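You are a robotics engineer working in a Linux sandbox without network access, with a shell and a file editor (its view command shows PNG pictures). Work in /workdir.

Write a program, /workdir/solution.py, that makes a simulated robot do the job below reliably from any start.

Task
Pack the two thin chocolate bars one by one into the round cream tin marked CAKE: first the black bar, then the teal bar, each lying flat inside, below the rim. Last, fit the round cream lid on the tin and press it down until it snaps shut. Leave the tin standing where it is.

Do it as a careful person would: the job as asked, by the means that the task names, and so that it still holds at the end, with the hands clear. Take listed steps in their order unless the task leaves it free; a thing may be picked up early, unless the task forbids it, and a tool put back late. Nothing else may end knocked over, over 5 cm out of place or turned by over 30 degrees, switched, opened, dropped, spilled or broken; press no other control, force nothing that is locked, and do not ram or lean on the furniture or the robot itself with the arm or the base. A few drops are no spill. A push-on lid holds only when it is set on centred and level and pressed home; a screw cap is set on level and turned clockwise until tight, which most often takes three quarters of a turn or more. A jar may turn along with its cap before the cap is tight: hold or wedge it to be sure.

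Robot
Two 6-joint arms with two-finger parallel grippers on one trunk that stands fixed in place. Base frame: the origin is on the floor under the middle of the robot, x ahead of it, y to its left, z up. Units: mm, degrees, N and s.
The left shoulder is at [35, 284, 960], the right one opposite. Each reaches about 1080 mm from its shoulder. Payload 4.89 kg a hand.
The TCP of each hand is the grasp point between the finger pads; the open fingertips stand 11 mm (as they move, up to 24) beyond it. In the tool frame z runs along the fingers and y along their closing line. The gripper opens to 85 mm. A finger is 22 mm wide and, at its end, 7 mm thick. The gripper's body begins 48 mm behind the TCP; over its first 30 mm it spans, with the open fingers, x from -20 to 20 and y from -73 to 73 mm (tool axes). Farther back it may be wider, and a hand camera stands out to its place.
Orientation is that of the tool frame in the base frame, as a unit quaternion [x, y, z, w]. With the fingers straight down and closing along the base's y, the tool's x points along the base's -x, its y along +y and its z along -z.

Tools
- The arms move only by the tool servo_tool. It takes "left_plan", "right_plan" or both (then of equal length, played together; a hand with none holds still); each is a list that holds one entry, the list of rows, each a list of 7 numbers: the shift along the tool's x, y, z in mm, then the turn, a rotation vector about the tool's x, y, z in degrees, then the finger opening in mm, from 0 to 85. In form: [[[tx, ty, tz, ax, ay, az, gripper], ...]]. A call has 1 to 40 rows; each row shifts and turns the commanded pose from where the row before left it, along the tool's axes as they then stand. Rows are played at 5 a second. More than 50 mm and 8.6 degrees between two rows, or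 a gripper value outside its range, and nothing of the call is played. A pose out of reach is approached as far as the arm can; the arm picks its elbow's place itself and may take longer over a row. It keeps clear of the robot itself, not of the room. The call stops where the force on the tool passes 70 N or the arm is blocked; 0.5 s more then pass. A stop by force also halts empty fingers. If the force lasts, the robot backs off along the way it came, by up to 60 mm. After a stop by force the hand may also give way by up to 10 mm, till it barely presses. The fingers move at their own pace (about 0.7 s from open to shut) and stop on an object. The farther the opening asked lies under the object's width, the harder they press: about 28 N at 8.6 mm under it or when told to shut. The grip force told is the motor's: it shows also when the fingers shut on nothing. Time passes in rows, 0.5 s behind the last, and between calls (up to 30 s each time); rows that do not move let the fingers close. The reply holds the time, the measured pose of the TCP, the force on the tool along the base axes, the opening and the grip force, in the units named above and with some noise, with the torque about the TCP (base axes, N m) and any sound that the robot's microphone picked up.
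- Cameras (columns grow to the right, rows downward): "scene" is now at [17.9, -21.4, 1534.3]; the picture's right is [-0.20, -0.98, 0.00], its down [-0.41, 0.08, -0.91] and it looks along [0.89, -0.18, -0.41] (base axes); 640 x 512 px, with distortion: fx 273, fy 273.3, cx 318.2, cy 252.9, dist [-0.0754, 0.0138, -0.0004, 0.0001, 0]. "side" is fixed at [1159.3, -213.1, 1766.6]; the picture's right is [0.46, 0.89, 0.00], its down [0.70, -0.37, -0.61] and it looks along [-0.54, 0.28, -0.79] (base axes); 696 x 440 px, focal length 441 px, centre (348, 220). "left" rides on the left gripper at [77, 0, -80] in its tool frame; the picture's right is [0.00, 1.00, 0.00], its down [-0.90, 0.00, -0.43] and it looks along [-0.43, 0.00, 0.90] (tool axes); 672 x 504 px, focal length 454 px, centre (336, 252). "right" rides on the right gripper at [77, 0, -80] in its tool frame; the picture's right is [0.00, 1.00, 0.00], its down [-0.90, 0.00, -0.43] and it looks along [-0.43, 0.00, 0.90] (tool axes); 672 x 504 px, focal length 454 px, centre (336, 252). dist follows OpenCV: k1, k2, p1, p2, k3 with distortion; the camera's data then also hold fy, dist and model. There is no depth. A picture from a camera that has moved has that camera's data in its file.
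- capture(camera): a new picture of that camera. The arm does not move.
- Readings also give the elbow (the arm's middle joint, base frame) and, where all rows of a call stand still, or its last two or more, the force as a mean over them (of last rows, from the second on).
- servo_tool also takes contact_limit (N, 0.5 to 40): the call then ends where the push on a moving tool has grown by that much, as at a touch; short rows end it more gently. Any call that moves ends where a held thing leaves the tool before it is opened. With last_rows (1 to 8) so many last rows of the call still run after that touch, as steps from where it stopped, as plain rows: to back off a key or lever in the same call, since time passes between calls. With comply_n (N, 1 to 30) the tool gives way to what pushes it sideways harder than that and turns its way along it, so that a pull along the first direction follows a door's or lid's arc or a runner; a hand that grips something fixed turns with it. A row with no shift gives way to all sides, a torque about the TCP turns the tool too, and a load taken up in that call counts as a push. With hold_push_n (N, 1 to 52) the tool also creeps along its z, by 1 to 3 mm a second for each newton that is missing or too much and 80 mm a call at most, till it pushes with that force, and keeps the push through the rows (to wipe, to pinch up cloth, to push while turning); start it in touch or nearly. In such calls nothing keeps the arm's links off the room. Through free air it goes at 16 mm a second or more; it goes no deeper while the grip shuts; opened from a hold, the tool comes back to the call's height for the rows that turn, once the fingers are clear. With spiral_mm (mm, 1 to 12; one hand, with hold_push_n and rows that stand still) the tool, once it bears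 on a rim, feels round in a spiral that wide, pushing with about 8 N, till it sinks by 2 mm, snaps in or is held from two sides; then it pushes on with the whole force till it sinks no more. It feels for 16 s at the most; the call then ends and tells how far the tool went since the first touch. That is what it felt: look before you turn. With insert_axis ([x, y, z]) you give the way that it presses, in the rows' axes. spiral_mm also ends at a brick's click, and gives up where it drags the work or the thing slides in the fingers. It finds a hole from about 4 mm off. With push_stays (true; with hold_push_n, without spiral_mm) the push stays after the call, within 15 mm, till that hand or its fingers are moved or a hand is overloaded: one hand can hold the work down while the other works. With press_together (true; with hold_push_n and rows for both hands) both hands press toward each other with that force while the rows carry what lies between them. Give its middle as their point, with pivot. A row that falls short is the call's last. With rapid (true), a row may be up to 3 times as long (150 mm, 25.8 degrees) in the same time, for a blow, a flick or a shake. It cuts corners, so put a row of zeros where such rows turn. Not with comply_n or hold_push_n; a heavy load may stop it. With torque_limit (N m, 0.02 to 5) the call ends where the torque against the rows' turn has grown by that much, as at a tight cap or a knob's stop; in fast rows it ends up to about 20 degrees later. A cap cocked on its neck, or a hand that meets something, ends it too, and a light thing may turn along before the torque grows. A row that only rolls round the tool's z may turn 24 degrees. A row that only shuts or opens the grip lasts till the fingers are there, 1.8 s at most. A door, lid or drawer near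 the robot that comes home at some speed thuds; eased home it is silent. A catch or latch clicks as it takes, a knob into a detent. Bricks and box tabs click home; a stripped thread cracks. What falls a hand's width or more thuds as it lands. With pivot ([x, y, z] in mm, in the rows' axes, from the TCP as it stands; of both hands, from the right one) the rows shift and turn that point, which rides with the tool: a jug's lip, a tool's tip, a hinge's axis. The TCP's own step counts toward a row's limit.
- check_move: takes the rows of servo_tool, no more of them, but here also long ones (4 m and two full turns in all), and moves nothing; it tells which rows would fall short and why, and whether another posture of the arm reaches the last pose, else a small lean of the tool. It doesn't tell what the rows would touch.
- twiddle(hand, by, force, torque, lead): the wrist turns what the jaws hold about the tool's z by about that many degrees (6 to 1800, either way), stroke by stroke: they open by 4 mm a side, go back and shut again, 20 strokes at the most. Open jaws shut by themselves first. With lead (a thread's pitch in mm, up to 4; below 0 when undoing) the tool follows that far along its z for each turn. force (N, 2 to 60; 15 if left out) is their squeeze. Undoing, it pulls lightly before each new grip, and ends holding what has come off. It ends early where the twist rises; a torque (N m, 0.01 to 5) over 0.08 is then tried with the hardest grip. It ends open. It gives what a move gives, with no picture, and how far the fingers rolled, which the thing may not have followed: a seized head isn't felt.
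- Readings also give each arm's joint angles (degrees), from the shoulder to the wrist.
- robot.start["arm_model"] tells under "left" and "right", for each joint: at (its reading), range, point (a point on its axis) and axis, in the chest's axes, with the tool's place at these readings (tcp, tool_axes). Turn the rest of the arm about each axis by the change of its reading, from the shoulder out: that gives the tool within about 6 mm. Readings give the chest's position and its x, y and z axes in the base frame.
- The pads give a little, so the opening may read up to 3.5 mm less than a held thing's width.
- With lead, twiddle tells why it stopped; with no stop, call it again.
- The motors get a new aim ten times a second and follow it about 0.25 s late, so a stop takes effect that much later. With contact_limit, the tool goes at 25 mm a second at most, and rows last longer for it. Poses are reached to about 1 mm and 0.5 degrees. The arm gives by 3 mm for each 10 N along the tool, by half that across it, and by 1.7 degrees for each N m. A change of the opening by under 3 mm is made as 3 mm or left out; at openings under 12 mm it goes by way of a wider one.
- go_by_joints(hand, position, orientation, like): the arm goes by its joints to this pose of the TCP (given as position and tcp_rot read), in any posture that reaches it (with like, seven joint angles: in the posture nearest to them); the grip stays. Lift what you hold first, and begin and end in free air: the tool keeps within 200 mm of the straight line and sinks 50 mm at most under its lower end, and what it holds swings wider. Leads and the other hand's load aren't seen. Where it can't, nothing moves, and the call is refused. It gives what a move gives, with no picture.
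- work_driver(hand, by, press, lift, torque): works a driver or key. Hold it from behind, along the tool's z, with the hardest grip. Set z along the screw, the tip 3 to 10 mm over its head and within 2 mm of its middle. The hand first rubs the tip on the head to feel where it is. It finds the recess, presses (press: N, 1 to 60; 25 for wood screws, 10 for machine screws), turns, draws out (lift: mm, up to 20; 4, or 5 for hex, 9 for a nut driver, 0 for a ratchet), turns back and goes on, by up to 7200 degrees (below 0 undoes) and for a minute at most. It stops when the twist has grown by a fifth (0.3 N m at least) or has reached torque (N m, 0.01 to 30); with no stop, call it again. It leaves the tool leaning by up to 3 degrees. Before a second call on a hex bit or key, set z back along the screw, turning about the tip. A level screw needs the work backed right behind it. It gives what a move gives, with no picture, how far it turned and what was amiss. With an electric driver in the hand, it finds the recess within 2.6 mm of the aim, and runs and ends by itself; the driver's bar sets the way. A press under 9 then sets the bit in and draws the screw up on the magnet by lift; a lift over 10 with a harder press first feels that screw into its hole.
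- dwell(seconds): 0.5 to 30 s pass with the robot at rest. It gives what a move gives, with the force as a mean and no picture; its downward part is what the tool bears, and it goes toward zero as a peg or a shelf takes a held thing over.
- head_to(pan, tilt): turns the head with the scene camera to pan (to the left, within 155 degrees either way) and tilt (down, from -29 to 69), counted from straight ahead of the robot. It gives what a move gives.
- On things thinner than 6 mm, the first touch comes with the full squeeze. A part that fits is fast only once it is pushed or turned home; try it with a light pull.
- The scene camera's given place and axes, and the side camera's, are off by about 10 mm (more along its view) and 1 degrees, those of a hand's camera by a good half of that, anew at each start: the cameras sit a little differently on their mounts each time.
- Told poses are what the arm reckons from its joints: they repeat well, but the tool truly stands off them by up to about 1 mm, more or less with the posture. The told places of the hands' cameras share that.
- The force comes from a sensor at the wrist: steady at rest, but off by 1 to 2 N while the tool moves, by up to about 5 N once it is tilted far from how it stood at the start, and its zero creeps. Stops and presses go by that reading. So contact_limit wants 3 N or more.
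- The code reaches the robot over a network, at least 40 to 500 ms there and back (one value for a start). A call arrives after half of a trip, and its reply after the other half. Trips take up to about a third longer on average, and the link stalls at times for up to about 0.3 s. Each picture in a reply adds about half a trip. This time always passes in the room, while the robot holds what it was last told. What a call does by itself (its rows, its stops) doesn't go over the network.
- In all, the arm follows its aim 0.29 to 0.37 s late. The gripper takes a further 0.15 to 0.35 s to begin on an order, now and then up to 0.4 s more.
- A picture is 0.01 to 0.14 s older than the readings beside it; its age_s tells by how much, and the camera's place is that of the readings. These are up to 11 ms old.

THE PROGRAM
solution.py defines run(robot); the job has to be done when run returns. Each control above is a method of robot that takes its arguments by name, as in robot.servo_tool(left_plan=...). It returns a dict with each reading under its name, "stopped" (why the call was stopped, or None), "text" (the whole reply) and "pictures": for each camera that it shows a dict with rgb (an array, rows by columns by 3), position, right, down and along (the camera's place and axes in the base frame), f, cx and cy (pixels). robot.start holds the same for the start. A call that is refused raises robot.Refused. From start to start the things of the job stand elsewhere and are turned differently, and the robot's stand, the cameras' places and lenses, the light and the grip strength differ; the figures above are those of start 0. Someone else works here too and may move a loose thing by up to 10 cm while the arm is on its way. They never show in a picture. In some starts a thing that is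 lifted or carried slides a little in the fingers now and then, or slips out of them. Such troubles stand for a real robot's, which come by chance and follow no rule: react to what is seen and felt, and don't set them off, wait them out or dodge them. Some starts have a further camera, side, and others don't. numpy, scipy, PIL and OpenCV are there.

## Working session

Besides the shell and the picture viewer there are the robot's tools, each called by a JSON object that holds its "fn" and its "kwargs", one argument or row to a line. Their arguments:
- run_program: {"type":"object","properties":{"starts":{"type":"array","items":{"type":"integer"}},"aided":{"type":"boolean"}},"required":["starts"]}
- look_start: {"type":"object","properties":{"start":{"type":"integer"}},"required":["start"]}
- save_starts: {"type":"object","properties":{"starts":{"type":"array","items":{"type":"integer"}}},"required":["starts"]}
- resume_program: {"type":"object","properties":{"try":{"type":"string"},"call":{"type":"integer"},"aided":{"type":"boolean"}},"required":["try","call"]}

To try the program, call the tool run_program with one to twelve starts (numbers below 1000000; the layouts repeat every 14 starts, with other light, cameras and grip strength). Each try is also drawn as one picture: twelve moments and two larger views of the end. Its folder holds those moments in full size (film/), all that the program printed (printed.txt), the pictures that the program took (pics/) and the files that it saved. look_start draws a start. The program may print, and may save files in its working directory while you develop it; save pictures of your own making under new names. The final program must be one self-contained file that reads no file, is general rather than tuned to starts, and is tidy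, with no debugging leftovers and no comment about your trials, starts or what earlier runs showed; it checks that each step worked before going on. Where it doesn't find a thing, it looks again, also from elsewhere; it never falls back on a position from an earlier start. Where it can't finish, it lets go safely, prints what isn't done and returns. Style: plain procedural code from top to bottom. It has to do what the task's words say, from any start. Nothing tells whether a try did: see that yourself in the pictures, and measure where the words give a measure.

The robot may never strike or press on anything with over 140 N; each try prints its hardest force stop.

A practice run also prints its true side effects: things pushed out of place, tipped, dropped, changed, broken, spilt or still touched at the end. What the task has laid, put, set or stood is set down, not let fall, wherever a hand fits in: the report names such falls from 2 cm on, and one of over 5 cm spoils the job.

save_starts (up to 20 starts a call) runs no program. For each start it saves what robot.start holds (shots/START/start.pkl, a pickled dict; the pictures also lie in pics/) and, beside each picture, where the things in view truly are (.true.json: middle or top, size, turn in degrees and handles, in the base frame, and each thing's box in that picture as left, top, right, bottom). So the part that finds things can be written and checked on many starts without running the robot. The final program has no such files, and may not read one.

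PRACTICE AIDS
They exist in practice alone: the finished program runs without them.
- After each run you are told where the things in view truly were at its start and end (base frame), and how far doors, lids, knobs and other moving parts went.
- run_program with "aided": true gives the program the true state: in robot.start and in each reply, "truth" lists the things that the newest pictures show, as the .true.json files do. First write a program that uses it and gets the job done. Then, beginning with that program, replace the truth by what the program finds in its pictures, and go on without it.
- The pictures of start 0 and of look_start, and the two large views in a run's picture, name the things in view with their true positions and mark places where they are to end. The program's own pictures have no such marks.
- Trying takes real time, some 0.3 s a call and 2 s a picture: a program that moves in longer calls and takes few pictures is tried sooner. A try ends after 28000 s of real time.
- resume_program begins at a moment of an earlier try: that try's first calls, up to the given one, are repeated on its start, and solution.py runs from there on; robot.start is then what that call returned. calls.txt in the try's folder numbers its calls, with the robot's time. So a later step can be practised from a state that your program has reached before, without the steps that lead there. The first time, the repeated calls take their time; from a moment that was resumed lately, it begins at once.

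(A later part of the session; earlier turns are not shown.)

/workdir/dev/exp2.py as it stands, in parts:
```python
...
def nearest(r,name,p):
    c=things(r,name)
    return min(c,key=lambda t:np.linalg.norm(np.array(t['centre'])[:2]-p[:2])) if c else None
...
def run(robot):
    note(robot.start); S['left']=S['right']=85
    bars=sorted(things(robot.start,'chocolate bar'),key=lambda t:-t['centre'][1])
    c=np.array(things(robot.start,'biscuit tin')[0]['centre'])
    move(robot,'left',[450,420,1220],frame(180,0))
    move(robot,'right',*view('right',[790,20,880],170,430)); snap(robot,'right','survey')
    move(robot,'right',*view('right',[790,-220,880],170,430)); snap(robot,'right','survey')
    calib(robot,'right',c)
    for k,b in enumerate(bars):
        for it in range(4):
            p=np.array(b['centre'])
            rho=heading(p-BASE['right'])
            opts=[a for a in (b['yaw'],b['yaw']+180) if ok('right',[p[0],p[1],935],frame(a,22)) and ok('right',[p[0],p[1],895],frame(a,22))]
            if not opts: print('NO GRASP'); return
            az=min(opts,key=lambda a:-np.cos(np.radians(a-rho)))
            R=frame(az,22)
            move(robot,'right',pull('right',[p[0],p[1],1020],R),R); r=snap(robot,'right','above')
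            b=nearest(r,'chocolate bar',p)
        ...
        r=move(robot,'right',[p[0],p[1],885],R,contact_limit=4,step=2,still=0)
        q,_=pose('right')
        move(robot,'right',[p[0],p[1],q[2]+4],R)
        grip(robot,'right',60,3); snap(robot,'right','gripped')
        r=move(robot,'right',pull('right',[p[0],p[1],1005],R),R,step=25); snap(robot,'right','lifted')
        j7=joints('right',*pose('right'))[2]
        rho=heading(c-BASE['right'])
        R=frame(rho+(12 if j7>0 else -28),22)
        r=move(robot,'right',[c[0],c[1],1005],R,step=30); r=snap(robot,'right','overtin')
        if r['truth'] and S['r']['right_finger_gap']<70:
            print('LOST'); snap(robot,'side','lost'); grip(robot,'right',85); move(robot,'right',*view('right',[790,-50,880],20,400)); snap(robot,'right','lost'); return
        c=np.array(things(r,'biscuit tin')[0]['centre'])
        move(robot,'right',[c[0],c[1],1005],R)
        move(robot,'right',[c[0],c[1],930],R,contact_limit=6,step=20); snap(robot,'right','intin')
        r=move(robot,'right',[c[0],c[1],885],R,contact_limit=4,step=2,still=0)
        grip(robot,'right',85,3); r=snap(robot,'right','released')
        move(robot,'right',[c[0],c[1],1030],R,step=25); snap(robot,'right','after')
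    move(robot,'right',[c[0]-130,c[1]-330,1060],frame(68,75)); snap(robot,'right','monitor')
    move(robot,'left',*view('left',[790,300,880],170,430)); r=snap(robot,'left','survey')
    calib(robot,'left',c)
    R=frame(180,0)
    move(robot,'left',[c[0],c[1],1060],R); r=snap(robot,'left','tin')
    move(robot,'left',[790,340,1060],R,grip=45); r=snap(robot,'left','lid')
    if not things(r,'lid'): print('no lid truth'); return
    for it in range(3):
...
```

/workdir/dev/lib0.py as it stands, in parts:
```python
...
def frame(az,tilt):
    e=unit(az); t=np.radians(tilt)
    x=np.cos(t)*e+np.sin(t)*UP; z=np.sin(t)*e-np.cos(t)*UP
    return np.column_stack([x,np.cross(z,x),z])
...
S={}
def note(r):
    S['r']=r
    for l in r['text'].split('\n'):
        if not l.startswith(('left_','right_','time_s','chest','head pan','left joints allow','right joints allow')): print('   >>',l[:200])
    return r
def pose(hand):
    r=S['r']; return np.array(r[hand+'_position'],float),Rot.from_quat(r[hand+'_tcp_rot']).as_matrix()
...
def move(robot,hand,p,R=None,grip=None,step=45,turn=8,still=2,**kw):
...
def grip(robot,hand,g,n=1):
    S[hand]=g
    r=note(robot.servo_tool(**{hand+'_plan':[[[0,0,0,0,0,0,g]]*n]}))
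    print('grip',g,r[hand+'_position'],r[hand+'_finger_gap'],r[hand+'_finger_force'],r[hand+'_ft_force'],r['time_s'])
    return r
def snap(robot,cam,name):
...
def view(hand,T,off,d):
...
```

View /tmp/a.png

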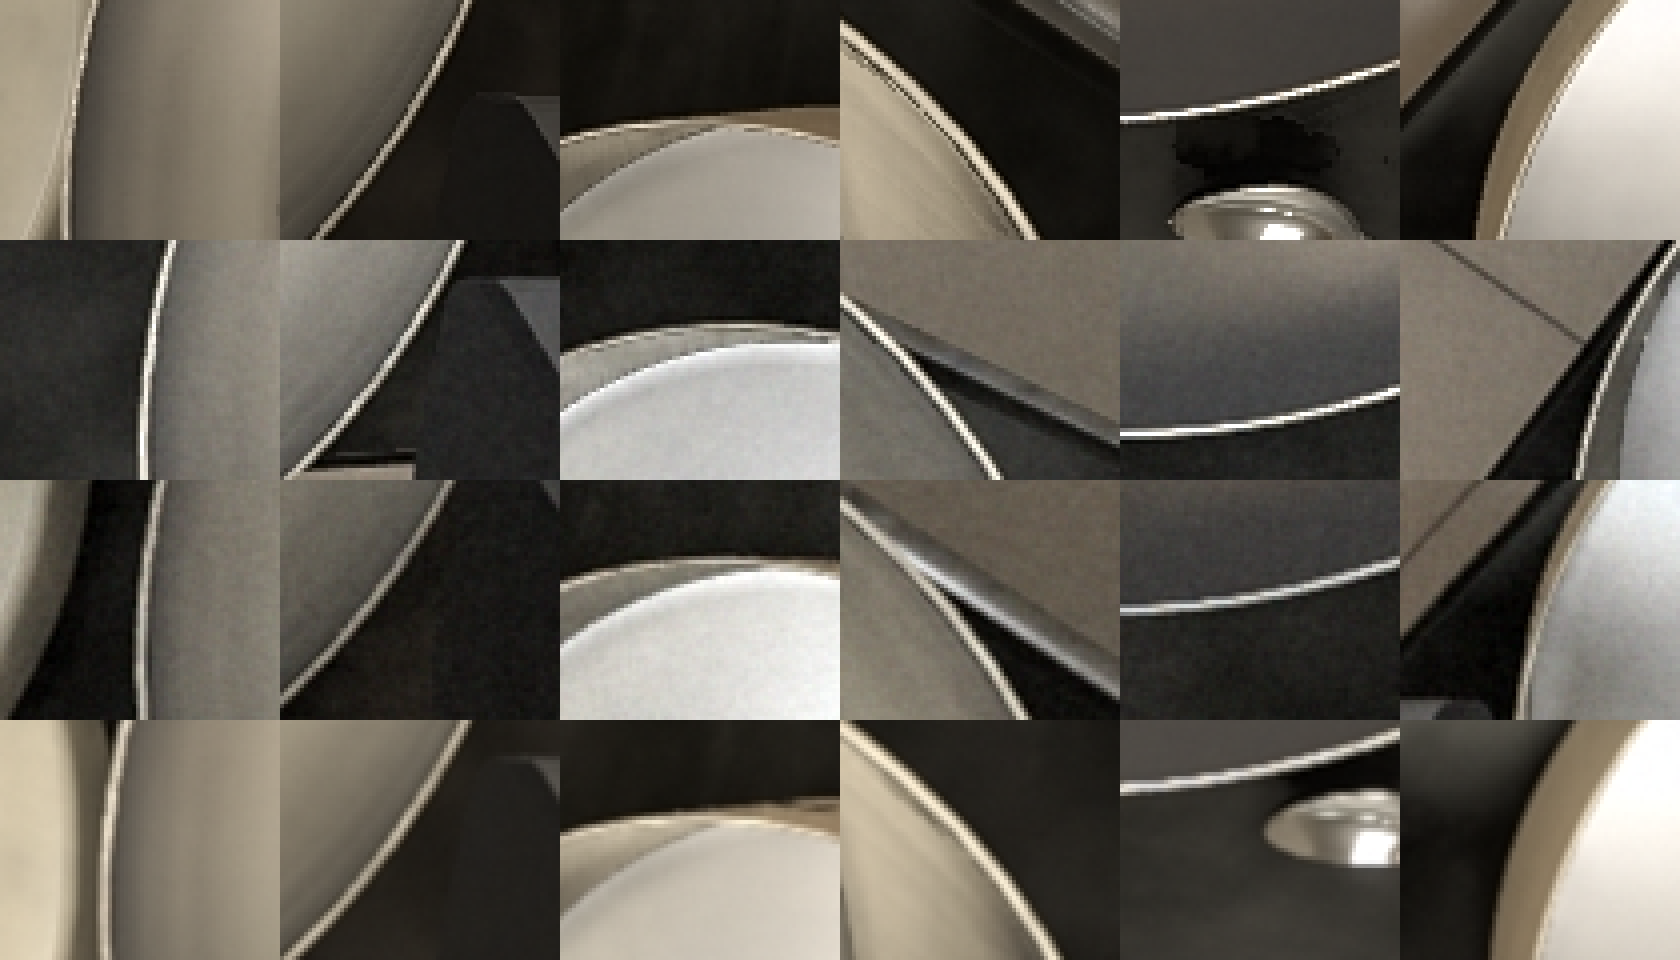

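```bash
cd /workdir; cat > dev/head_log.py <<'E'
import builtins
def print(*a):
    with open('log.txt','a') as f: builtins.print(*a,file=f)
E
python3 - <<'E'
s=open('/workdir/dev/exp2.py').read()
s=s.replace("""    for k,b in enumerate(bars):
        for it in range(4):""","""    tries=0
    while bars and tries<6:
        b=bars[0]; tries+=1
        for it in range(4):""")
s=s.replace("""        r=move(robot,'right',[c[0],c[1],1005],R,step=30); r=snap(robot,'right','overtin')
        if r['truth'] and S['r']['right_finger_gap']<70:
            print('LOST'); snap(robot,'side','lost'); grip(robot,'right',85); move(robot,'right',*view('right',[790,-50,880],20,400)); snap(robot,'right','lost'); return
""","""        if S['r']['right_finger_gap']>70: r=move(robot,'right',[c[0],c[1],1005],R,step=30); r=snap(robot,'right','overtin')
        if S['r']['right_finger_gap']<70:
            print('LOST'); q=pose('right')[0]; grip(robot,'right',85); move(robot,'right',*view('right',[q[0],q[1],880],20 if j7>0 else 325,350)); r=snap(robot,'right','lost')
            bars[0]=nearest(r,'chocolate bar',q)
            if bars[0]['tilt']>5 or bars[0]['centre'][2]>888: print('ODD'); return
            continue
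""")
s=s.replace("snap(robot,'right','after')","snap(robot,'right','after'); bars.pop(0)")
open('/workdir/dev/exp2.py','w').write(s)
E
cat dev/head_log.py dev/lib0.py dev/exp2.py > solution.py
```

```text
(no output)
```

{"fn": "run_program", "kwargs": {
  "starts": [19,23,3,4,6,7,10,11],
  "aided": true
}}

```text
start 19: the program ran to its end; ended at 77 s after 45 calls; force stops 0; side effects: none; picture: runs/005_start19/film.png
truly, at the start (base frame, mm): chocolate bar middle [853.0, -94.0, 887.0], turned 146.0 degrees; cake box top [829.0, 109.0, 884.0], turned 1.0 degrees; chocolate bar middle [827.0, -290.0, 887.0], turned 178.0 degrees; biscuit tin middle [829.0, 109.0, 922.0], turned 1.0 degrees
truly, at the end (base frame, mm): chocolate bar middle [837.0, 64.0, 968.0], turned 173.0 degrees; cake box top [829.0, 109.0, 884.0], turned 1.0 degrees; chocolate bar middle [827.0, -290.0, 887.0], turned 178.0 degrees; biscuit tin middle [829.0, 109.0, 922.0], turned 1.0 degrees; bamboo skewer middle [990.0, 70.0, 882.0], turned -94.0 degrees; lid middle [840.0, 340.0, 897.0], turned -90.0 degrees; teaspoon middle [1000.0, 310.0, 887.0], turned -82.0 degrees; baking cupboard drawer middle [936.0, 200.0, 758.0], slid to 0.0 (shut 0.0, open 475.0); small glass bowl middle [1150.0, 200.0, 925.0], turned -90.0 degrees
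truly, parts that move: baking cupboard drawer slides from 0 (shut) to 475 (open) mm: 0 at the start, 0 to 0 on the way, 0 at the end

start 23: the program ran to its end; ended at 190 s after 135 calls; force stops 0; side effects: none; picture: runs/005_start23/film.png
truly, at the start (base frame, mm): chocolate bar middle [794.0, -182.0, 887.0], turned 180.0 degrees; cake box top [814.0, 49.0, 884.0], turned 80.0 degrees; chocolate bar middle [741.0, -367.0, 887.0], turned 82.0 degrees; biscuit tin middle [814.0, 49.0, 922.0], turned 80.0 degrees; lid middle [790.0, 290.0, 897.0], turned -90.0 degrees
truly, at the end (base frame, mm): chocolate bar middle [798.0, -117.0, 887.0], turned -179.0 degrees; cake box top [815.0, 51.0, 884.0], turned 80.0 degrees; chocolate bar middle [741.0, -367.0, 887.0], turned 82.0 degrees; biscuit tin middle [815.0, 51.0, 922.0], turned 80.0 degrees; bamboo skewer middle [940.0, 20.0, 882.0], turned -94.0 degrees; teaspoon middle [950.0, 260.0, 887.0], turned -82.0 degrees; lid middle [791.0, 293.0, 897.0], turned -90.0 degrees; baking cupboard drawer middle [886.0, 150.0, 758.0], slid to 0.0 (shut 0.0, open 475.0); small glass bowl middle [1100.0, 150.0, 925.0], turned -90.0 degrees; loaf tin middle [1055.0, -195.0, 915.0], turned 2.0 degrees; oven glove middle [756.0, -619.0, 894.0], turned -86.0 degrees; pastry brush middle [1030.0, -295.0, 886.0], turned -2.0 degrees; silicone spatula middle [1189.0, -3.0, 886.0], turned 154.0 degrees
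truly, parts that move: baking cupboard drawer slides from 0 (shut) to 475 (open) mm: 0 at the start, 0 to 0 on the way, 0 at the end

start 3: the program ran to its end; ended at 205 s after 96 calls; force stops 0; side effects: none; picture: runs/005_start3/film.png
truly, at the start (base frame, mm): chocolate bar middle [742.0, -121.0, 887.0], turned 91.0 degrees; cake box top [753.0, 100.0, 884.0], turned 17.0 degrees; chocolate bar middle [780.0, -300.0, 887.0], turned -90.0 degrees; biscuit tin middle [753.0, 100.0, 922.0], turned 17.0 degrees; lid middle [790.0, 340.0, 897.0], turned -90.0 degrees
truly, at the end (base frame, mm): chocolate bar middle [754.0, 101.0, 891.0], turned 49.0 degrees; cake box top [754.0, 100.0, 884.0], turned 17.0 degrees; chocolate bar middle [754.0, 100.0, 903.0], turned -131.0 degrees; biscuit tin middle [754.0, 100.0, 922.0], turned 17.0 degrees; lid middle [754.0, 100.0, 968.0], turned -90.0 degrees; bamboo skewer middle [940.0, 70.0, 882.0], turned -94.0 degrees; teaspoon middle [950.0, 310.0, 887.0], turned -82.0 degrees; baking cupboard drawer middle [886.0, 200.0, 758.0], slid to 0.0 (shut 0.0, open 475.0); small glass bowl middle [1100.0, 200.0, 925.0], turned -90.0 degrees; oven glove middle [757.0, -569.0, 894.0], turned -86.0 degrees; loaf tin middle [1055.0, -145.0, 915.0], turned 2.0 degrees
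truly, parts that move: baking cupboard drawer slides from 0 (shut) to 475 (open) mm: 0 at the start, 0 to 0 on the way, 0 at the end; oven door turns from 0 (shut) to 88 (open) degrees: -0 at the start, -0 to -0 on the way, -0 at the end; crockery cupboard door turns from 0 (shut) to 108 (open) degrees: 0 at the start, 0 to 0 on the way, 0 at the end

start 4: the program ran to its end; ended at 189 s after 96 calls; force stops 0; side effects: none; picture: runs/005_start4/film.png
truly, at the start (base frame, mm): chocolate bar middle [701.0, -116.0, 887.0], turned 102.0 degrees; cake box top [744.0, 110.0, 884.0], turned 88.0 degrees; chocolate bar middle [763.0, -317.0, 887.0], turned -145.0 degrees; biscuit tin middle [744.0, 110.0, 922.0], turned 88.0 degrees
truly, at the end (base frame, mm): chocolate bar middle [745.0, 110.0, 891.0], turned 49.0 degrees; cake box top [745.0, 110.0, 884.0], turned 88.0 degrees; chocolate bar middle [745.0, 110.0, 903.0], turned -131.0 degrees; biscuit tin middle [745.0, 110.0, 922.0], turned 88.0 degrees; lid middle [745.0, 110.0, 967.0], turned -90.0 degrees; bamboo skewer middle [890.0, 70.0, 882.0], turned -94.0 degrees; teaspoon middle [900.0, 310.0, 887.0], turned -82.0 degrees; baking cupboard drawer middle [836.0, 200.0, 758.0], slid to 0.0 (shut 0.0, open 475.0); small glass bowl middle [1050.0, 200.0, 925.0], turned -90.0 degrees; oven glove middle [707.0, -569.0, 894.0], turned -86.0 degrees; loaf tin middle [1005.0, -145.0, 915.0], turned 2.0 degrees; pastry brush middle [980.0, -245.0, 886.0], turned -2.0 degrees; silicone spatula middle [1139.0, 48.0, 886.0], turned 154.0 degrees
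truly, parts that move: baking cupboard drawer slides from 0 (shut) to 475 (open) mm: 0 at the start, 0 to 0 on the way, 0 at the end; oven door turns from 0 (shut) to 88 (open) degrees: -0 at the start, -0 to -0 on the way, -0 at the end; crockery cupboard door turns from 0 (shut) to 108 (open) degrees: 0 at the start, 0 to 0 on the way, 0 at the end

start 6: the program ran to its end; ended at 176 s after 98 calls; force stops 0; side effects: none; picture: runs/005_start6/film.png
truly, at the start (base frame, mm): chocolate bar middle [684.0, -103.0, 887.0], turned -178.0 degrees; cake box top [720.0, 139.0, 884.0], turned -8.0 degrees; chocolate bar middle [747.0, -249.0, 887.0], turned -21.0 degrees; biscuit tin middle [720.0, 139.0, 922.0], turned -8.0 degrees; lid middle [740.0, 390.0, 897.0], turned -90.0 degrees
truly, at the end (base frame, mm): chocolate bar middle [720.0, 139.0, 891.0], turned -168.0 degrees; cake box top [721.0, 139.0, 884.0], turned -9.0 degrees; chocolate bar middle [721.0, 139.0, 903.0], turned 12.0 degrees; biscuit tin middle [721.0, 139.0, 922.0], turned -9.0 degrees; lid middle [721.0, 139.0, 968.0], turned -90.0 degrees; bamboo skewer middle [890.0, 120.0, 882.0], turned -94.0 degrees; teaspoon middle [900.0, 360.0, 887.0], turned -82.0 degrees; baking cupboard drawer middle [836.0, 250.0, 758.0], slid to 0.0 (shut 0.0, open 475.0); small glass bowl middle [1050.0, 250.0, 925.0], turned -90.0 degrees; oven glove middle [707.0, -519.0, 894.0], turned -86.0 degrees; loaf tin middle [1005.0, -95.0, 915.0], turned 2.0 degrees; pastry brush middle [980.0, -195.0, 886.0], turned -2.0 degrees
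truly, parts that move: oven door turns from 0 (shut) to 88 (open) degrees: -0 at the start, -0 to -0 on the way, -0 at the end; baking cupboard drawer slides from 0 (shut) to 475 (open) mm: 0 at the start, 0 to 0 on the way, 0 at the end; crockery cupboard door turns from 0 (shut) to 108 (open) degrees: 0 at the start, 0 to 0 on the way, 0 at the end

start 7: the program ran to its end; ended at 167 s after 97 calls; force stops 0; side effects: none; picture: runs/005_start7/film.png
truly, at the start (base frame, mm): chocolate bar middle [800.0, -71.0, 887.0], turned 35.0 degrees; cake box top [820.0, 150.0, 884.0], turned -90.0 degrees; chocolate bar middle [813.0, -246.0, 887.0], turned 5.0 degrees; biscuit tin middle [820.0, 150.0, 922.0], turned -90.0 degrees
truly, at the end (base frame, mm): chocolate bar middle [820.0, 149.0, 891.0], turned 49.0 degrees; cake box top [820.0, 150.0, 884.0], turned -90.0 degrees; chocolate bar middle [820.0, 150.0, 903.0], turned -171.0 degrees; biscuit tin middle [820.0, 150.0, 922.0], turned -90.0 degrees; lid middle [821.0, 150.0, 967.0], turned -90.0 degrees; bamboo skewer middle [940.0, 120.0, 882.0], turned -94.0 degrees; teaspoon middle [950.0, 360.0, 887.0], turned -82.0 degrees; small glass bowl middle [1100.0, 250.0, 925.0], turned -90.0 degrees; baking cupboard drawer middle [886.0, 250.0, 758.0], slid to 0.0 (shut 0.0, open 475.0); loaf tin middle [1055.0, -95.0, 915.0], turned 2.0 degrees; oven glove middle [756.0, -519.0, 894.0], turned -86.0 degrees; pastry brush middle [1030.0, -195.0, 886.0], turned -2.0 degrees; silicone spatula middle [1189.0, 97.0, 886.0], turned 154.0 degrees
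truly, parts that move: baking cupboard drawer slides from 0 (shut) to 475 (open) mm: 0 at the start, 0 to 0 on the way, 0 at the end; oven door turns from 0 (shut) to 88 (open) degrees: -0 at the start, -0 to -0 on the way, -0 at the end; crockery cupboard door turns from 0 (shut) to 108 (open) degrees: 0 at the start, 0 to 0 on the way, 0 at the end

start 10: the program ran to its end; ended at 187 s after 102 calls; force stops 0; side effects: none; picture: runs/005_start10/film.png
truly, at the start (base frame, mm): chocolate bar middle [748.0, -131.0, 887.0], turned 155.0 degrees; cake box top [768.0, 67.0, 884.0], turned 100.0 degrees; chocolate bar middle [742.0, -307.0, 887.0], turned -48.0 degrees; biscuit tin middle [768.0, 67.0, 922.0], turned 100.0 degrees; lid middle [790.0, 340.0, 897.0], turned -90.0 degrees
truly, at the end (base frame, mm): chocolate bar middle [767.0, 67.0, 891.0], turned -173.0 degrees; cake box top [768.0, 67.0, 884.0], turned 100.0 degrees; chocolate bar middle [767.0, 67.0, 903.0], turned 6.0 degrees; biscuit tin middle [768.0, 67.0, 922.0], turned 100.0 degrees; lid middle [768.0, 67.0, 968.0], turned -89.0 degrees; bamboo skewer middle [940.0, 70.0, 882.0], turned -94.0 degrees; teaspoon middle [950.0, 310.0, 887.0], turned -82.0 degrees; baking cupboard drawer middle [886.0, 200.0, 758.0], slid to 0.0 (shut 0.0, open 475.0); oven glove middle [756.0, -569.0, 894.0], turned -86.0 degrees; small glass bowl middle [1100.0, 200.0, 925.0], turned -90.0 degrees; loaf tin middle [1055.0, -145.0, 915.0], turned 2.0 degrees; pastry brush middle [1030.0, -245.0, 886.0], turned -2.0 degrees
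truly, parts that move: baking cupboard drawer slides from 0 (shut) to 475 (open) mm: 0 at the start, 0 to 0 on the way, 0 at the end; oven door turns from 0 (shut) to 88 (open) degrees: -0 at the start, -0 to -0 on the way, -0 at the end; crockery cupboard door turns from 0 (shut) to 108 (open) degrees: 0 at the start, 0 to 0 on the way, 0 at the end

start 11: the program ran to its end; ended at 183 s after 97 calls; force stops 0; side effects: none; picture: runs/005_start11/film.png
truly, at the start (base frame, mm): chocolate bar middle [761.0, -147.0, 887.0], turned -120.0 degrees; cake box top [781.0, 74.0, 884.0], turned 10.0 degrees; chocolate bar middle [768.0, -326.0, 887.0], turned 4.0 degrees; biscuit tin middle [781.0, 74.0, 922.0], turned 10.0 degrees
truly, at the end (base frame, mm): chocolate bar middle [782.0, 75.0, 891.0], turned -133.0 degrees; cake box top [782.0, 74.0, 884.0], turned 10.0 degrees; chocolate bar middle [782.0, 74.0, 903.0], turned -173.0 degrees; biscuit tin middle [782.0, 74.0, 922.0], turned 10.0 degrees; lid middle [782.0, 74.0, 968.0], turned -90.0 degrees; bamboo skewer middle [940.0, 70.0, 882.0], turned -94.0 degrees; teaspoon middle [950.0, 310.0, 887.0], turned -82.0 degrees; baking cupboard drawer middle [886.0, 200.0, 758.0], slid to 0.0 (shut 0.0, open 475.0); oven glove middle [757.0, -569.0, 894.0], turned -86.0 degrees; small glass bowl middle [1100.0, 200.0, 925.0], turned -90.0 degrees; loaf tin middle [1055.0, -145.0, 915.0], turned 2.0 degrees; pastry brush middle [1030.0, -245.0, 886.0], turned -2.0 degrees; silicone spatula middle [1189.0, 48.0, 886.0], turned 154.0 degrees
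truly, parts that move: baking cupboard drawer slides from 0 (shut) to 475 (open) mm: 0 at the start, 0 to 0 on the way, 0 at the end; oven door turns from 0 (shut) to 88 (open) degrees: -0 at the start, -0 to -0 on the way, -0 at the end; crockery cupboard door turns from 0 (shut) to 108 (open) degrees: 0 at the start, 0 to 0 on the way, 0 at the end
```

```bash
cd /workdir; grep -E "^move|>>|LOST|MOVED|truth (gripped|lifted|overtin|lost) choc" runs/005_start23/log.txt | grep -v "741.0, -367" | sed -n '9,70p' | cut -c1-105 | grep -vE "stopped in row .* the force"; echo; grep -E "^move|>>|LOST|MOVED|truth (gripped|lifted|overtin|lost) choc" runs/005_start19/log.txt | grep -v "827.0, -290" | tail -9 | cut -c1-125; for s in 3 4 6 7 10 11; do echo == $s; grep -E "MOVED|heard|LOST" runs/005_start$s/log.txt | tr '\n' ';';  grep -E "truth (lifted|overtin|intin) choc|truth lid(lift|over) lid" runs/005_start$s/log.txt | tr -d '[],' | awk '$(NF-2)+0>905 {print $2,$(NF-2),$NF}' | tr '\n' ';'; echo; done
```

```text
move right [ 794. -182. 1020.] err [0.2 0.  0.4] [0.11 0.26 0.02] F [-0.4, 0.4, 0.0] [-0.62, 0.56, 0.03] 
move right [ 794. -182.  935.] err [ 0.  -0.9 -0.2] [ 0.09 -0.21  0.13] F [-0.2, 0.2, 0.1] [-0.07, 0.28, 
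move right [ 794. -182.  905.] err [-0.3  0.4  0.3] [-0.34 -0.21 -0.07] F [0.0, 0.2, 0.5] None gap 85.3 0
move right [ 794. -182.  885.] err [0.1 0.9 9.8] [-0.02 -0.1   0.11] F [-0.2, 0.5, 0.6] None gap 85.3 0.4
move right [ 794.  -182.   898.8] err [-0.1 -0.4  0.2] [-0.11  0.01 -0.02] F [-0.3, 0.0, 0.0] [-0.24, 0.0
      truth gripped chocolate bar [794.0, -183.0, 887.0] 180.0 1
move right [ 794. -182. 1005.] err [-1.3 -0.6 -0.2] [-0.11  0.37 -0.02] F [-0.3, 0.1, -1.3] [-0.24, 0.22,
      truth lifted chocolate bar [793.0, -183.0, 992.0] 179.0 1
   >> heard: thud
   >> stopped in row 5 (right hand): the held thing left the tool; the commanded pose is now the measured
move right [ 814.   49. 1005.] err [  -9.  -107.5    0. ] [-0.76 -0.1   1.87] F [-0.2, -0.5, 0.3] None ga
      truth overtin chocolate bar [798.0, -117.0, 887.0] -179.0 0
LOST
move right [ 770.4  -52.9 1124.6] err [0.02 0.25 0.36] [-0.15  0.02 -0.09] F [0.0, 0.5, 0.1] [-0.22, 0.0,
      truth lost chocolate bar [798.0, -117.0, 887.0] -179.0 0
move right [ 798. -117. 1020.] err [ 0.6 -0.3 -0.6] [ 0.21 -0.1   0.34] F [0.0, 0.2, 0.2] [-0.08, 0.35, 0
move right [ 798. -117.  935.] err [-0.3  0.1  0.7] [-0.11 -0.1  -0.42] F [-0.2, -0.2, 0.4] [-0.17, 0.05,
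move right [ 798. -117.  905.] err [-0.4  0.2 23.9] [-0.13 -0.1  -0.31] F [-0.9, 0.0, 0.0] None gap 85.3 
move right [ 798. -117.  885.] err [-0.2  0.1 43.2] [ 0.2   0.01 -0.24] F [-0.1, 0.0, 0.0] None gap 85.3 
move right [ 798.  -117.   932.2] err [-0.3  0.5  0.4] [-0.54  0.01 -0.04] F [-0.3, 0.0, -0.3] [-0.19, 0.
      truth gripped chocolate bar [798.0, -117.0, 887.0] -179.0 0
move right [ 798. -117. 1005.] err [ 0.1 -1.2  0.1] [-0.11  0.01  0.16] F [-0.3, 0.5, 0.0] [-0.22, 0.14, 
      truth lifted chocolate bar [798.0, -117.0, 887.0] -179.0 0
LOST
move right [ 763.9 -110.5 1124.6] err [-0.11 -0.54 -0.64] [ 0.49  0.02 -0.29] F [0.1, 0.1, 0.0] [-0.21, 0
      truth lost chocolate bar [798.0, -117.0, 887.0] -179.0 0
move right [ 798. -117. 1020.] err [-0.1  0.  -0.7] [-0.2   0.15  0.03] F [-0.1, -0.2, 0.5] [0.15, 0.09, 
move right [ 798. -117.  935.] err [-0.5  0.2  0.5] [ 0.34 -0.32  0.25] F [0.1, 0.1, 0.0] [0.14, 0.11, 0.
move right [ 798. -117.  905.] err [ 0.   0.1 22.4] [ 0.45 -0.09  0.27] F [-0.1, 0.0, 0.2] None gap 85.3 
move right [ 798. -117.  885.] err [ 0.1 -0.3 42.6] [ 0.25 -0.1   0.12] F [-0.4, -1.0, 1.0] None gap 85.3
move right [ 798.  -117.   931.6] err [ 0.   0.3 -0.2] [-0.29 -0.21 -0.11] F [-0.3, 0.1, -0.1] [-0.27, -0
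      truth gripped chocolate bar [798.0, -117.0, 887.0] -179.0 0
move right [ 798. -117. 1005.] err [-0.4  0.1  0.2] [0.14 0.01 0.09] F [-0.5, 0.5, -0.1] [-0.54, 0.14, 0.
      truth lifted chocolate bar [798.0, -117.0, 887.0] -179.0 0
LOST
move right [ 763.4 -109.2 1124.6] err [-0.69  0.62 -0.04] [-0.28  0.34 -0.  ] F [0.0, 0.2, -0.3] [-0.34, 
      truth lost chocolate bar [798.0, -117.0, 887.0] -179.0 0
move right [ 798. -117. 1020.] err [-0.1  0.4 -0.3] [ 0.18 -0.1  -0.13] F [0.4, -0.2, 0.6] [0.19, 0.03, 0
move right [ 798. -117.  935.] err [ 0.1 -0.7  0.2] [ 0.16  0.01 -0.02] F [-0.2, 0.3, 0.3] [0.07, 0.0, -0
move right [ 798. -117.  905.] err [-0.1 -0.4 22.4] [ 0.16 -0.1  -0.02] F [0.0, -0.5, 0.6] None gap 85.3 
move right [ 798. -117.  885.] err [ 0.  -0.5 42.1] [ 0.16 -0.1  -0.02] F [-0.4, -0.9, 0.8] None gap 85.3
move right [ 798.  -117.   931.1] err [0.  0.7 0.3] [-0.06  0.01  0.52] F [-0.1, -0.3, 0.0] [-0.21, 0.01,
      truth gripped chocolate bar [798.0, -117.0, 887.0] -179.0 0
move right [ 798. -117. 1005.] err [-0.4 -0.1  0.2] [-0.27  0.14 -0.22] F [0.0, -0.1, -0.1] [-0.23, -0.05
      truth lifted chocolate bar [798.0, -117.0, 887.0] -179.0 0
LOST
move right [ 763.4 -109.4 1124.6] err [ 0.2  -0.19  0.06] [-0.04 -0.15 -0.21] F [0.2, 0.3, -0.4] [-0.14, 
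      truth lost chocolate bar [798.0, -117.0, 887.0] -179.0 0
move right [ 798. -117. 1020.] err [ 0.7  0.7 -0.2] [0.34 0.15 0.25] F [0.1, -0.1, 0.3] [0.11, 0.01, 0.17
move right [ 798. -117.  935.] err [ 0.1 -0.1 -0.4] [-0.09  0.26  0.05] F [-0.3, 0.0, 0.3] [0.01, 0.02, 0
move right [ 798. -117.  905.] err [ 0.  -0.4 22.1] [0.11 0.26 0.2 ] F [0.0, -0.2, 0.3] None gap 85.3 1.0
move right [ 798. -117.  885.] err [-0.1 -0.4 41.2] [ 0.03 -0.1   0.07] F [-0.5, -0.5, 0.2] None gap 85.3
move right [ 798.  -117.   930.2] err [-0.4 -0.5  0.3] [ 0.03 -0.1   0.07] F [-0.1, -0.6, -0.3] [0.07, -0

      truth gripped chocolate bar [852.0, -95.0, 887.0] 146.0 0
move right [ 852.  -94. 1005.] err [ 0.1  0.1 -1.2] [ 0.25 -0.12 -0.33] F [-0.6, -0.9, -1.8] [-0.44, -1.39, -2.15] gap 75.7 2
      truth lifted chocolate bar [852.0, -94.0, 992.0] 146.0 1
   >> stopped in row 8 (right hand): the held thing left the tool; the commanded pose is now the measured one
move right [ 829.  109. 1005.] err [ 0.9 -0.6  0.6] [-0.39  0.04  0.26] F [-1.2, -1.2, -0.6] None gap 60.4 0.2 [  28.4  787.1
      truth overtin chocolate bar [837.0, 64.0, 968.0] 173.0 7
LOST
move right [ 787.8  103.9 1123.5] err [-0.22  0.39 -0.29] [-0.08  0.04  0.01] F [-1.8, -1.6, -0.3] [-1.91, -1.52, 0.18] gap 8
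      truth lost chocolate bar [837.0, 64.0, 968.0] 173.0 7
== 3
   >> heard: snap;lifted 994.0 1;overtin 993.0 1;intin 918.0 1;lifted 992.0 0;overtin 991.0 0;intin 918.0 0;lidlift 1013.0 0;lidover 1013.0 0;
== 4
   >> heard: snap;lifted 992.0 0;overtin 991.0 0;intin 917.0 0;lifted 992.0 0;overtin 991.0 0;intin 917.0 0;lidlift 1013.0 1;lidover 1012.0 0;
== 6
   >> heard: snap;lifted 993.0 1;overtin 995.0 1;intin 919.0 1;lifted 994.0 1;overtin 995.0 1;intin 918.0 2;lidlift 1014.0 0;lidover 1013.0 1;
== 7
   >> heard: snap;lifted 993.0 0;overtin 992.0 0;intin 918.0 1;lifted 994.0 0;overtin 994.0 0;intin 919.0 0;lidlift 1012.0 1;lidover 1012.0 1;
== 10
MOVED;   >> heard: snap;lifted 993.0 1;overtin 992.0 0;intin 918.0 0;lifted 993.0 1;overtin 993.0 1;intin 918.0 1;lidlift 1012.0 0;lidover 1013.0 1;
== 11
   >> heard: snap;lifted 993.0 0;overtin 994.0 0;intin 919.0 0;lifted 993.0 0;overtin 992.0 0;intin 918.0 0;lidlift 1012.0 0;lidover 1012.0 1;
```

```bash
cd /workdir; tail -14 runs/005_start3/calls.txt; grep -n "" runs/005_start3/calls.txt | sed -n 24,34p; cat > dev/exp3.py <<'E'
def tr(r,name):
    return [(t['centre'],t['tilt']) for t in r['truth'] if t['name']==name]
def run(robot):
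    note(robot.dwell(seconds=0.5)); S['left']=0; S['right']=85
    R=frame(180,0)
    for dx,dy in [(8,0),(0,8),(5,0),(0,5),(4,0),(0,4),(3,0),(0,3),(2,0)]:
        r=robot.capture(camera='right'); c=np.array(tr(r,'biscuit tin')[0][0]); l=np.array(tr(r,'lid')[0][0]); q=pose('left')[0]
        g=c[:2]+q[:2]-l[:2]+[dx,dy]
        move(robot,'left',[*g,1025],R)
        r=move(robot,'left',[*g,980],R,contact_limit=4,step=1.5,still=0)
        print('RES',dx,dy,'touch',r['left_position'],r['left_ft_force'],r['left_moment'])
        for F in (6,15):
            r=note(robot.servo_tool(left_plan=[[[0,0,0,0,0,0,0]]*8],hold_push_n=F)); r2=robot.capture(camera='right')
            print('RES   push',F,r['left_position'],r['left_ft_force'],r['left_moment'],'snap' in r['text'],tr(r2,'biscuit tin'),tr(r2,'lid'))
            if 'snap' in r['text']: return
        move(robot,'left',[*g,1040],R,step=10)
E
cat dev/head_log.py dev/lib0.py dev/exp3.py > solution.py
```

```text
83 176.8 s capture
84 179.6 s servo_tool
85 180.1 s capture
86 184.0 s servo_tool
87 184.5 s capture
88 185.1 s capture
89 192.9 s servo_tool
90 193.4 s capture
91 196.4 s servo_tool
92 198.4 s dwell
93 201.7 s servo_tool
94 203.6 s servo_tool
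95 204.1 s capture
96 204.8 s capture
24:24 52.1 s capture
25:25 54.9 s servo_tool
26:26 55.3 s capture
27:27 58.8 s servo_tool
28:28 59.4 s capture
29:29 61.3 s servo_tool
30:30 65.9 s servo_tool
31:31 66.3 s capture
32:32 71.1 s servo_tool
33:33 73.4 s servo_tool
34:34 73.8 s capture
```

{"fn": "resume_program", "kwargs": {
  "try": "runs/005_start3",
  "call": 88,
  "aided": true
}}

```text
start 3: the program ran to its end; ended at 293 s after 56 calls; force stops 0; side effects: cake box/cap is still touched; picture: runs/006_start3/film.png
truly, at the start (base frame, mm): chocolate bar middle [742.0, -121.0, 887.0], turned 91.0 degrees; cake box top [753.0, 100.0, 884.0], turned 17.0 degrees; chocolate bar middle [780.0, -300.0, 887.0], turned -90.0 degrees; biscuit tin middle [753.0, 100.0, 922.0], turned 17.0 degrees; lid middle [790.0, 340.0, 897.0], turned -90.0 degrees
truly, at the end (base frame, mm): chocolate bar middle [756.0, 101.0, 891.0], turned 49.0 degrees; cake box top [756.0, 100.0, 884.0], turned 17.0 degrees; chocolate bar middle [756.0, 100.0, 903.0], turned -130.0 degrees; biscuit tin middle [756.0, 100.0, 922.0], turned 17.0 degrees; lid middle [756.0, 100.0, 968.0], turned -88.0 degrees; bamboo skewer middle [940.0, 70.0, 882.0], turned -94.0 degrees; baking cupboard drawer middle [886.0, 200.0, 758.0], slid to 0.0 (shut 0.0, open 475.0); teaspoon middle [950.0, 310.0, 887.0], turned -82.0 degrees; small glass bowl middle [1100.0, 200.0, 925.0], turned -90.0 degrees; oven glove middle [757.0, -569.0, 894.0], turned -86.0 degrees; loaf tin middle [1055.0, -145.0, 915.0], turned 2.0 degrees; silicone spatula middle [1189.0, 48.0, 886.0], turned 154.0 degrees
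truly, parts that move: baking cupboard drawer slides from 0 (shut) to 475 (open) mm: 0 at the start, 0 to 0 on the way, 0 at the end; oven door turns from 0 (shut) to 88 (open) degrees: -0 at the start, -0 to -0 on the way, -0 at the end; crockery cupboard door turns from 0 (shut) to 108 (open) degrees: 0 at the start, 0 to 0 on the way, 0 at the end
```

```bash
cd /workdir; d=$(ls -dt runs/* | head -1); echo $d; grep -E "RES|heard" $d/log.txt
```

```text
runs/006_start3
RES 8 0 touch [760.5, 99.9, 1003.5] [0.3, 0.1, 0.8] [-0.1, 0.03, 0.03]
RES   push 6 [760.5, 99.9, 1003.5] [-0.6, 0.6, 5.7] [-0.08, 0.01, 0.03] False [([753.0, 100.0, 922.0], 0)] [([760.0, 100.0, 977.0], 6)]
RES   push 15 [760.5, 99.8, 1003.5] [-1.8, 1.2, 14.8] [-0.06, 0.01, 0.02] False [([753.0, 100.0, 922.0], 0)] [([760.0, 100.0, 977.0], 6)]
RES 0 8 touch [755.0, 108.5, 1008.2] [0.4, -0.2, 0.5] [-0.05, 0.02, -0.01]
RES   push 6 [755.3, 109.0, 1007.3] [-0.3, 0.7, 5.8] [-0.26, 0.02, -0.02] False [([753.0, 100.0, 922.0], 0)] [([755.0, 108.0, 981.0], 2)]
RES   push 15 [755.0, 109.9, 1003.9] [-1.8, 3.7, 13.4] [-0.5, 0.11, -0.01] False [([753.0, 100.0, 922.0], 0)] [([755.0, 108.0, 978.0], 5)]
RES 5 0 touch [757.6, 101.2, 1013.4] [0.4, 0.1, -0.5] [0.06, 0.05, -0.02]
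RES   push 6 [757.2, 101.8, 1009.2] [-0.8, 0.9, 0.0] [0.08, 0.09, 0.0] False [([753.0, 100.0, 922.0], 0)] [([757.0, 101.0, 983.0], 4)]
RES   push 15 [757.9, 101.7, 1002.2] [-1.3, 0.6, 15.2] [0.24, 0.32, -0.05] False [([753.0, 100.0, 922.0], 0)] [([757.0, 101.0, 976.0], 5)]
RES 0 5 touch [753.7, 105.6, 1006.2] [0.1, 0.6, 1.0] [-0.17, -0.05, -0.02]
RES   push 6 [753.9, 105.6, 1006.1] [0.5, 1.0, 4.3] [-0.33, 0.04, 0.09] False [([753.0, 100.0, 922.0], 0)] [([754.0, 105.0, 980.0], 3)]
RES   push 15 [754.0, 106.5, 1003.5] [0.9, 3.0, 12.3] [-0.56, 0.13, 0.0] False [([753.0, 100.0, 922.0], 0)] [([754.0, 105.0, 977.0], 5)]
RES 4 0 touch [757.4, 100.1, 1014.9] [0.3, 0.1, -0.8] [0.02, 0.04, 0.01]
RES   push 6 [756.7, 100.0, 1010.2] [0.1, -1.0, 2.7] [0.29, 0.22, 0.06] False [([753.0, 100.0, 922.0], 0)] [([757.0, 100.0, 985.0], 3)]
RES   push 15 [756.5, 100.1, 1000.6] [-3.2, 1.3, 13.2] [0.13, 0.38, -0.06] False [([753.0, 100.0, 922.0], 0)] [([756.0, 100.0, 975.0], 4)]
RES 0 4 touch [753.1, 103.8, 1006.5] [0.5, 0.7, 0.6] [-0.14, 0.0, 0.01]
RES   push 6 [753.2, 104.0, 1005.3] [-0.4, 0.8, 4.1] [-0.32, 0.03, -0.03] False [([753.0, 100.0, 922.0], 0)] [([754.0, 104.0, 979.0], 2)]
RES   push 15 [754.1, 104.2, 1001.4] [1.6, 0.5, 13.3] [-0.14, 0.18, -0.07] False [([753.0, 100.0, 922.0], 0)] [([754.0, 103.0, 975.0], 5)]
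RES 3 0 touch [755.8, 100.9, 1012.9] [0.3, 0.4, 0.3] [0.0, 0.07, -0.01]
RES   push 6 [756.1, 101.2, 1008.8] [1.2, -0.6, 2.3] [0.2, 0.28, -0.02] False [([753.0, 100.0, 922.0], 0)] [([756.0, 100.0, 982.0], 5)]
   >> heard: snap
RES   push 15 [755.2, 99.7, 993.6] [-0.8, -2.3, 5.8] [0.18, 0.14, -0.01] True [([756.0, 100.0, 922.0], 0)] [([756.0, 100.0, 968.0], 0)]
```

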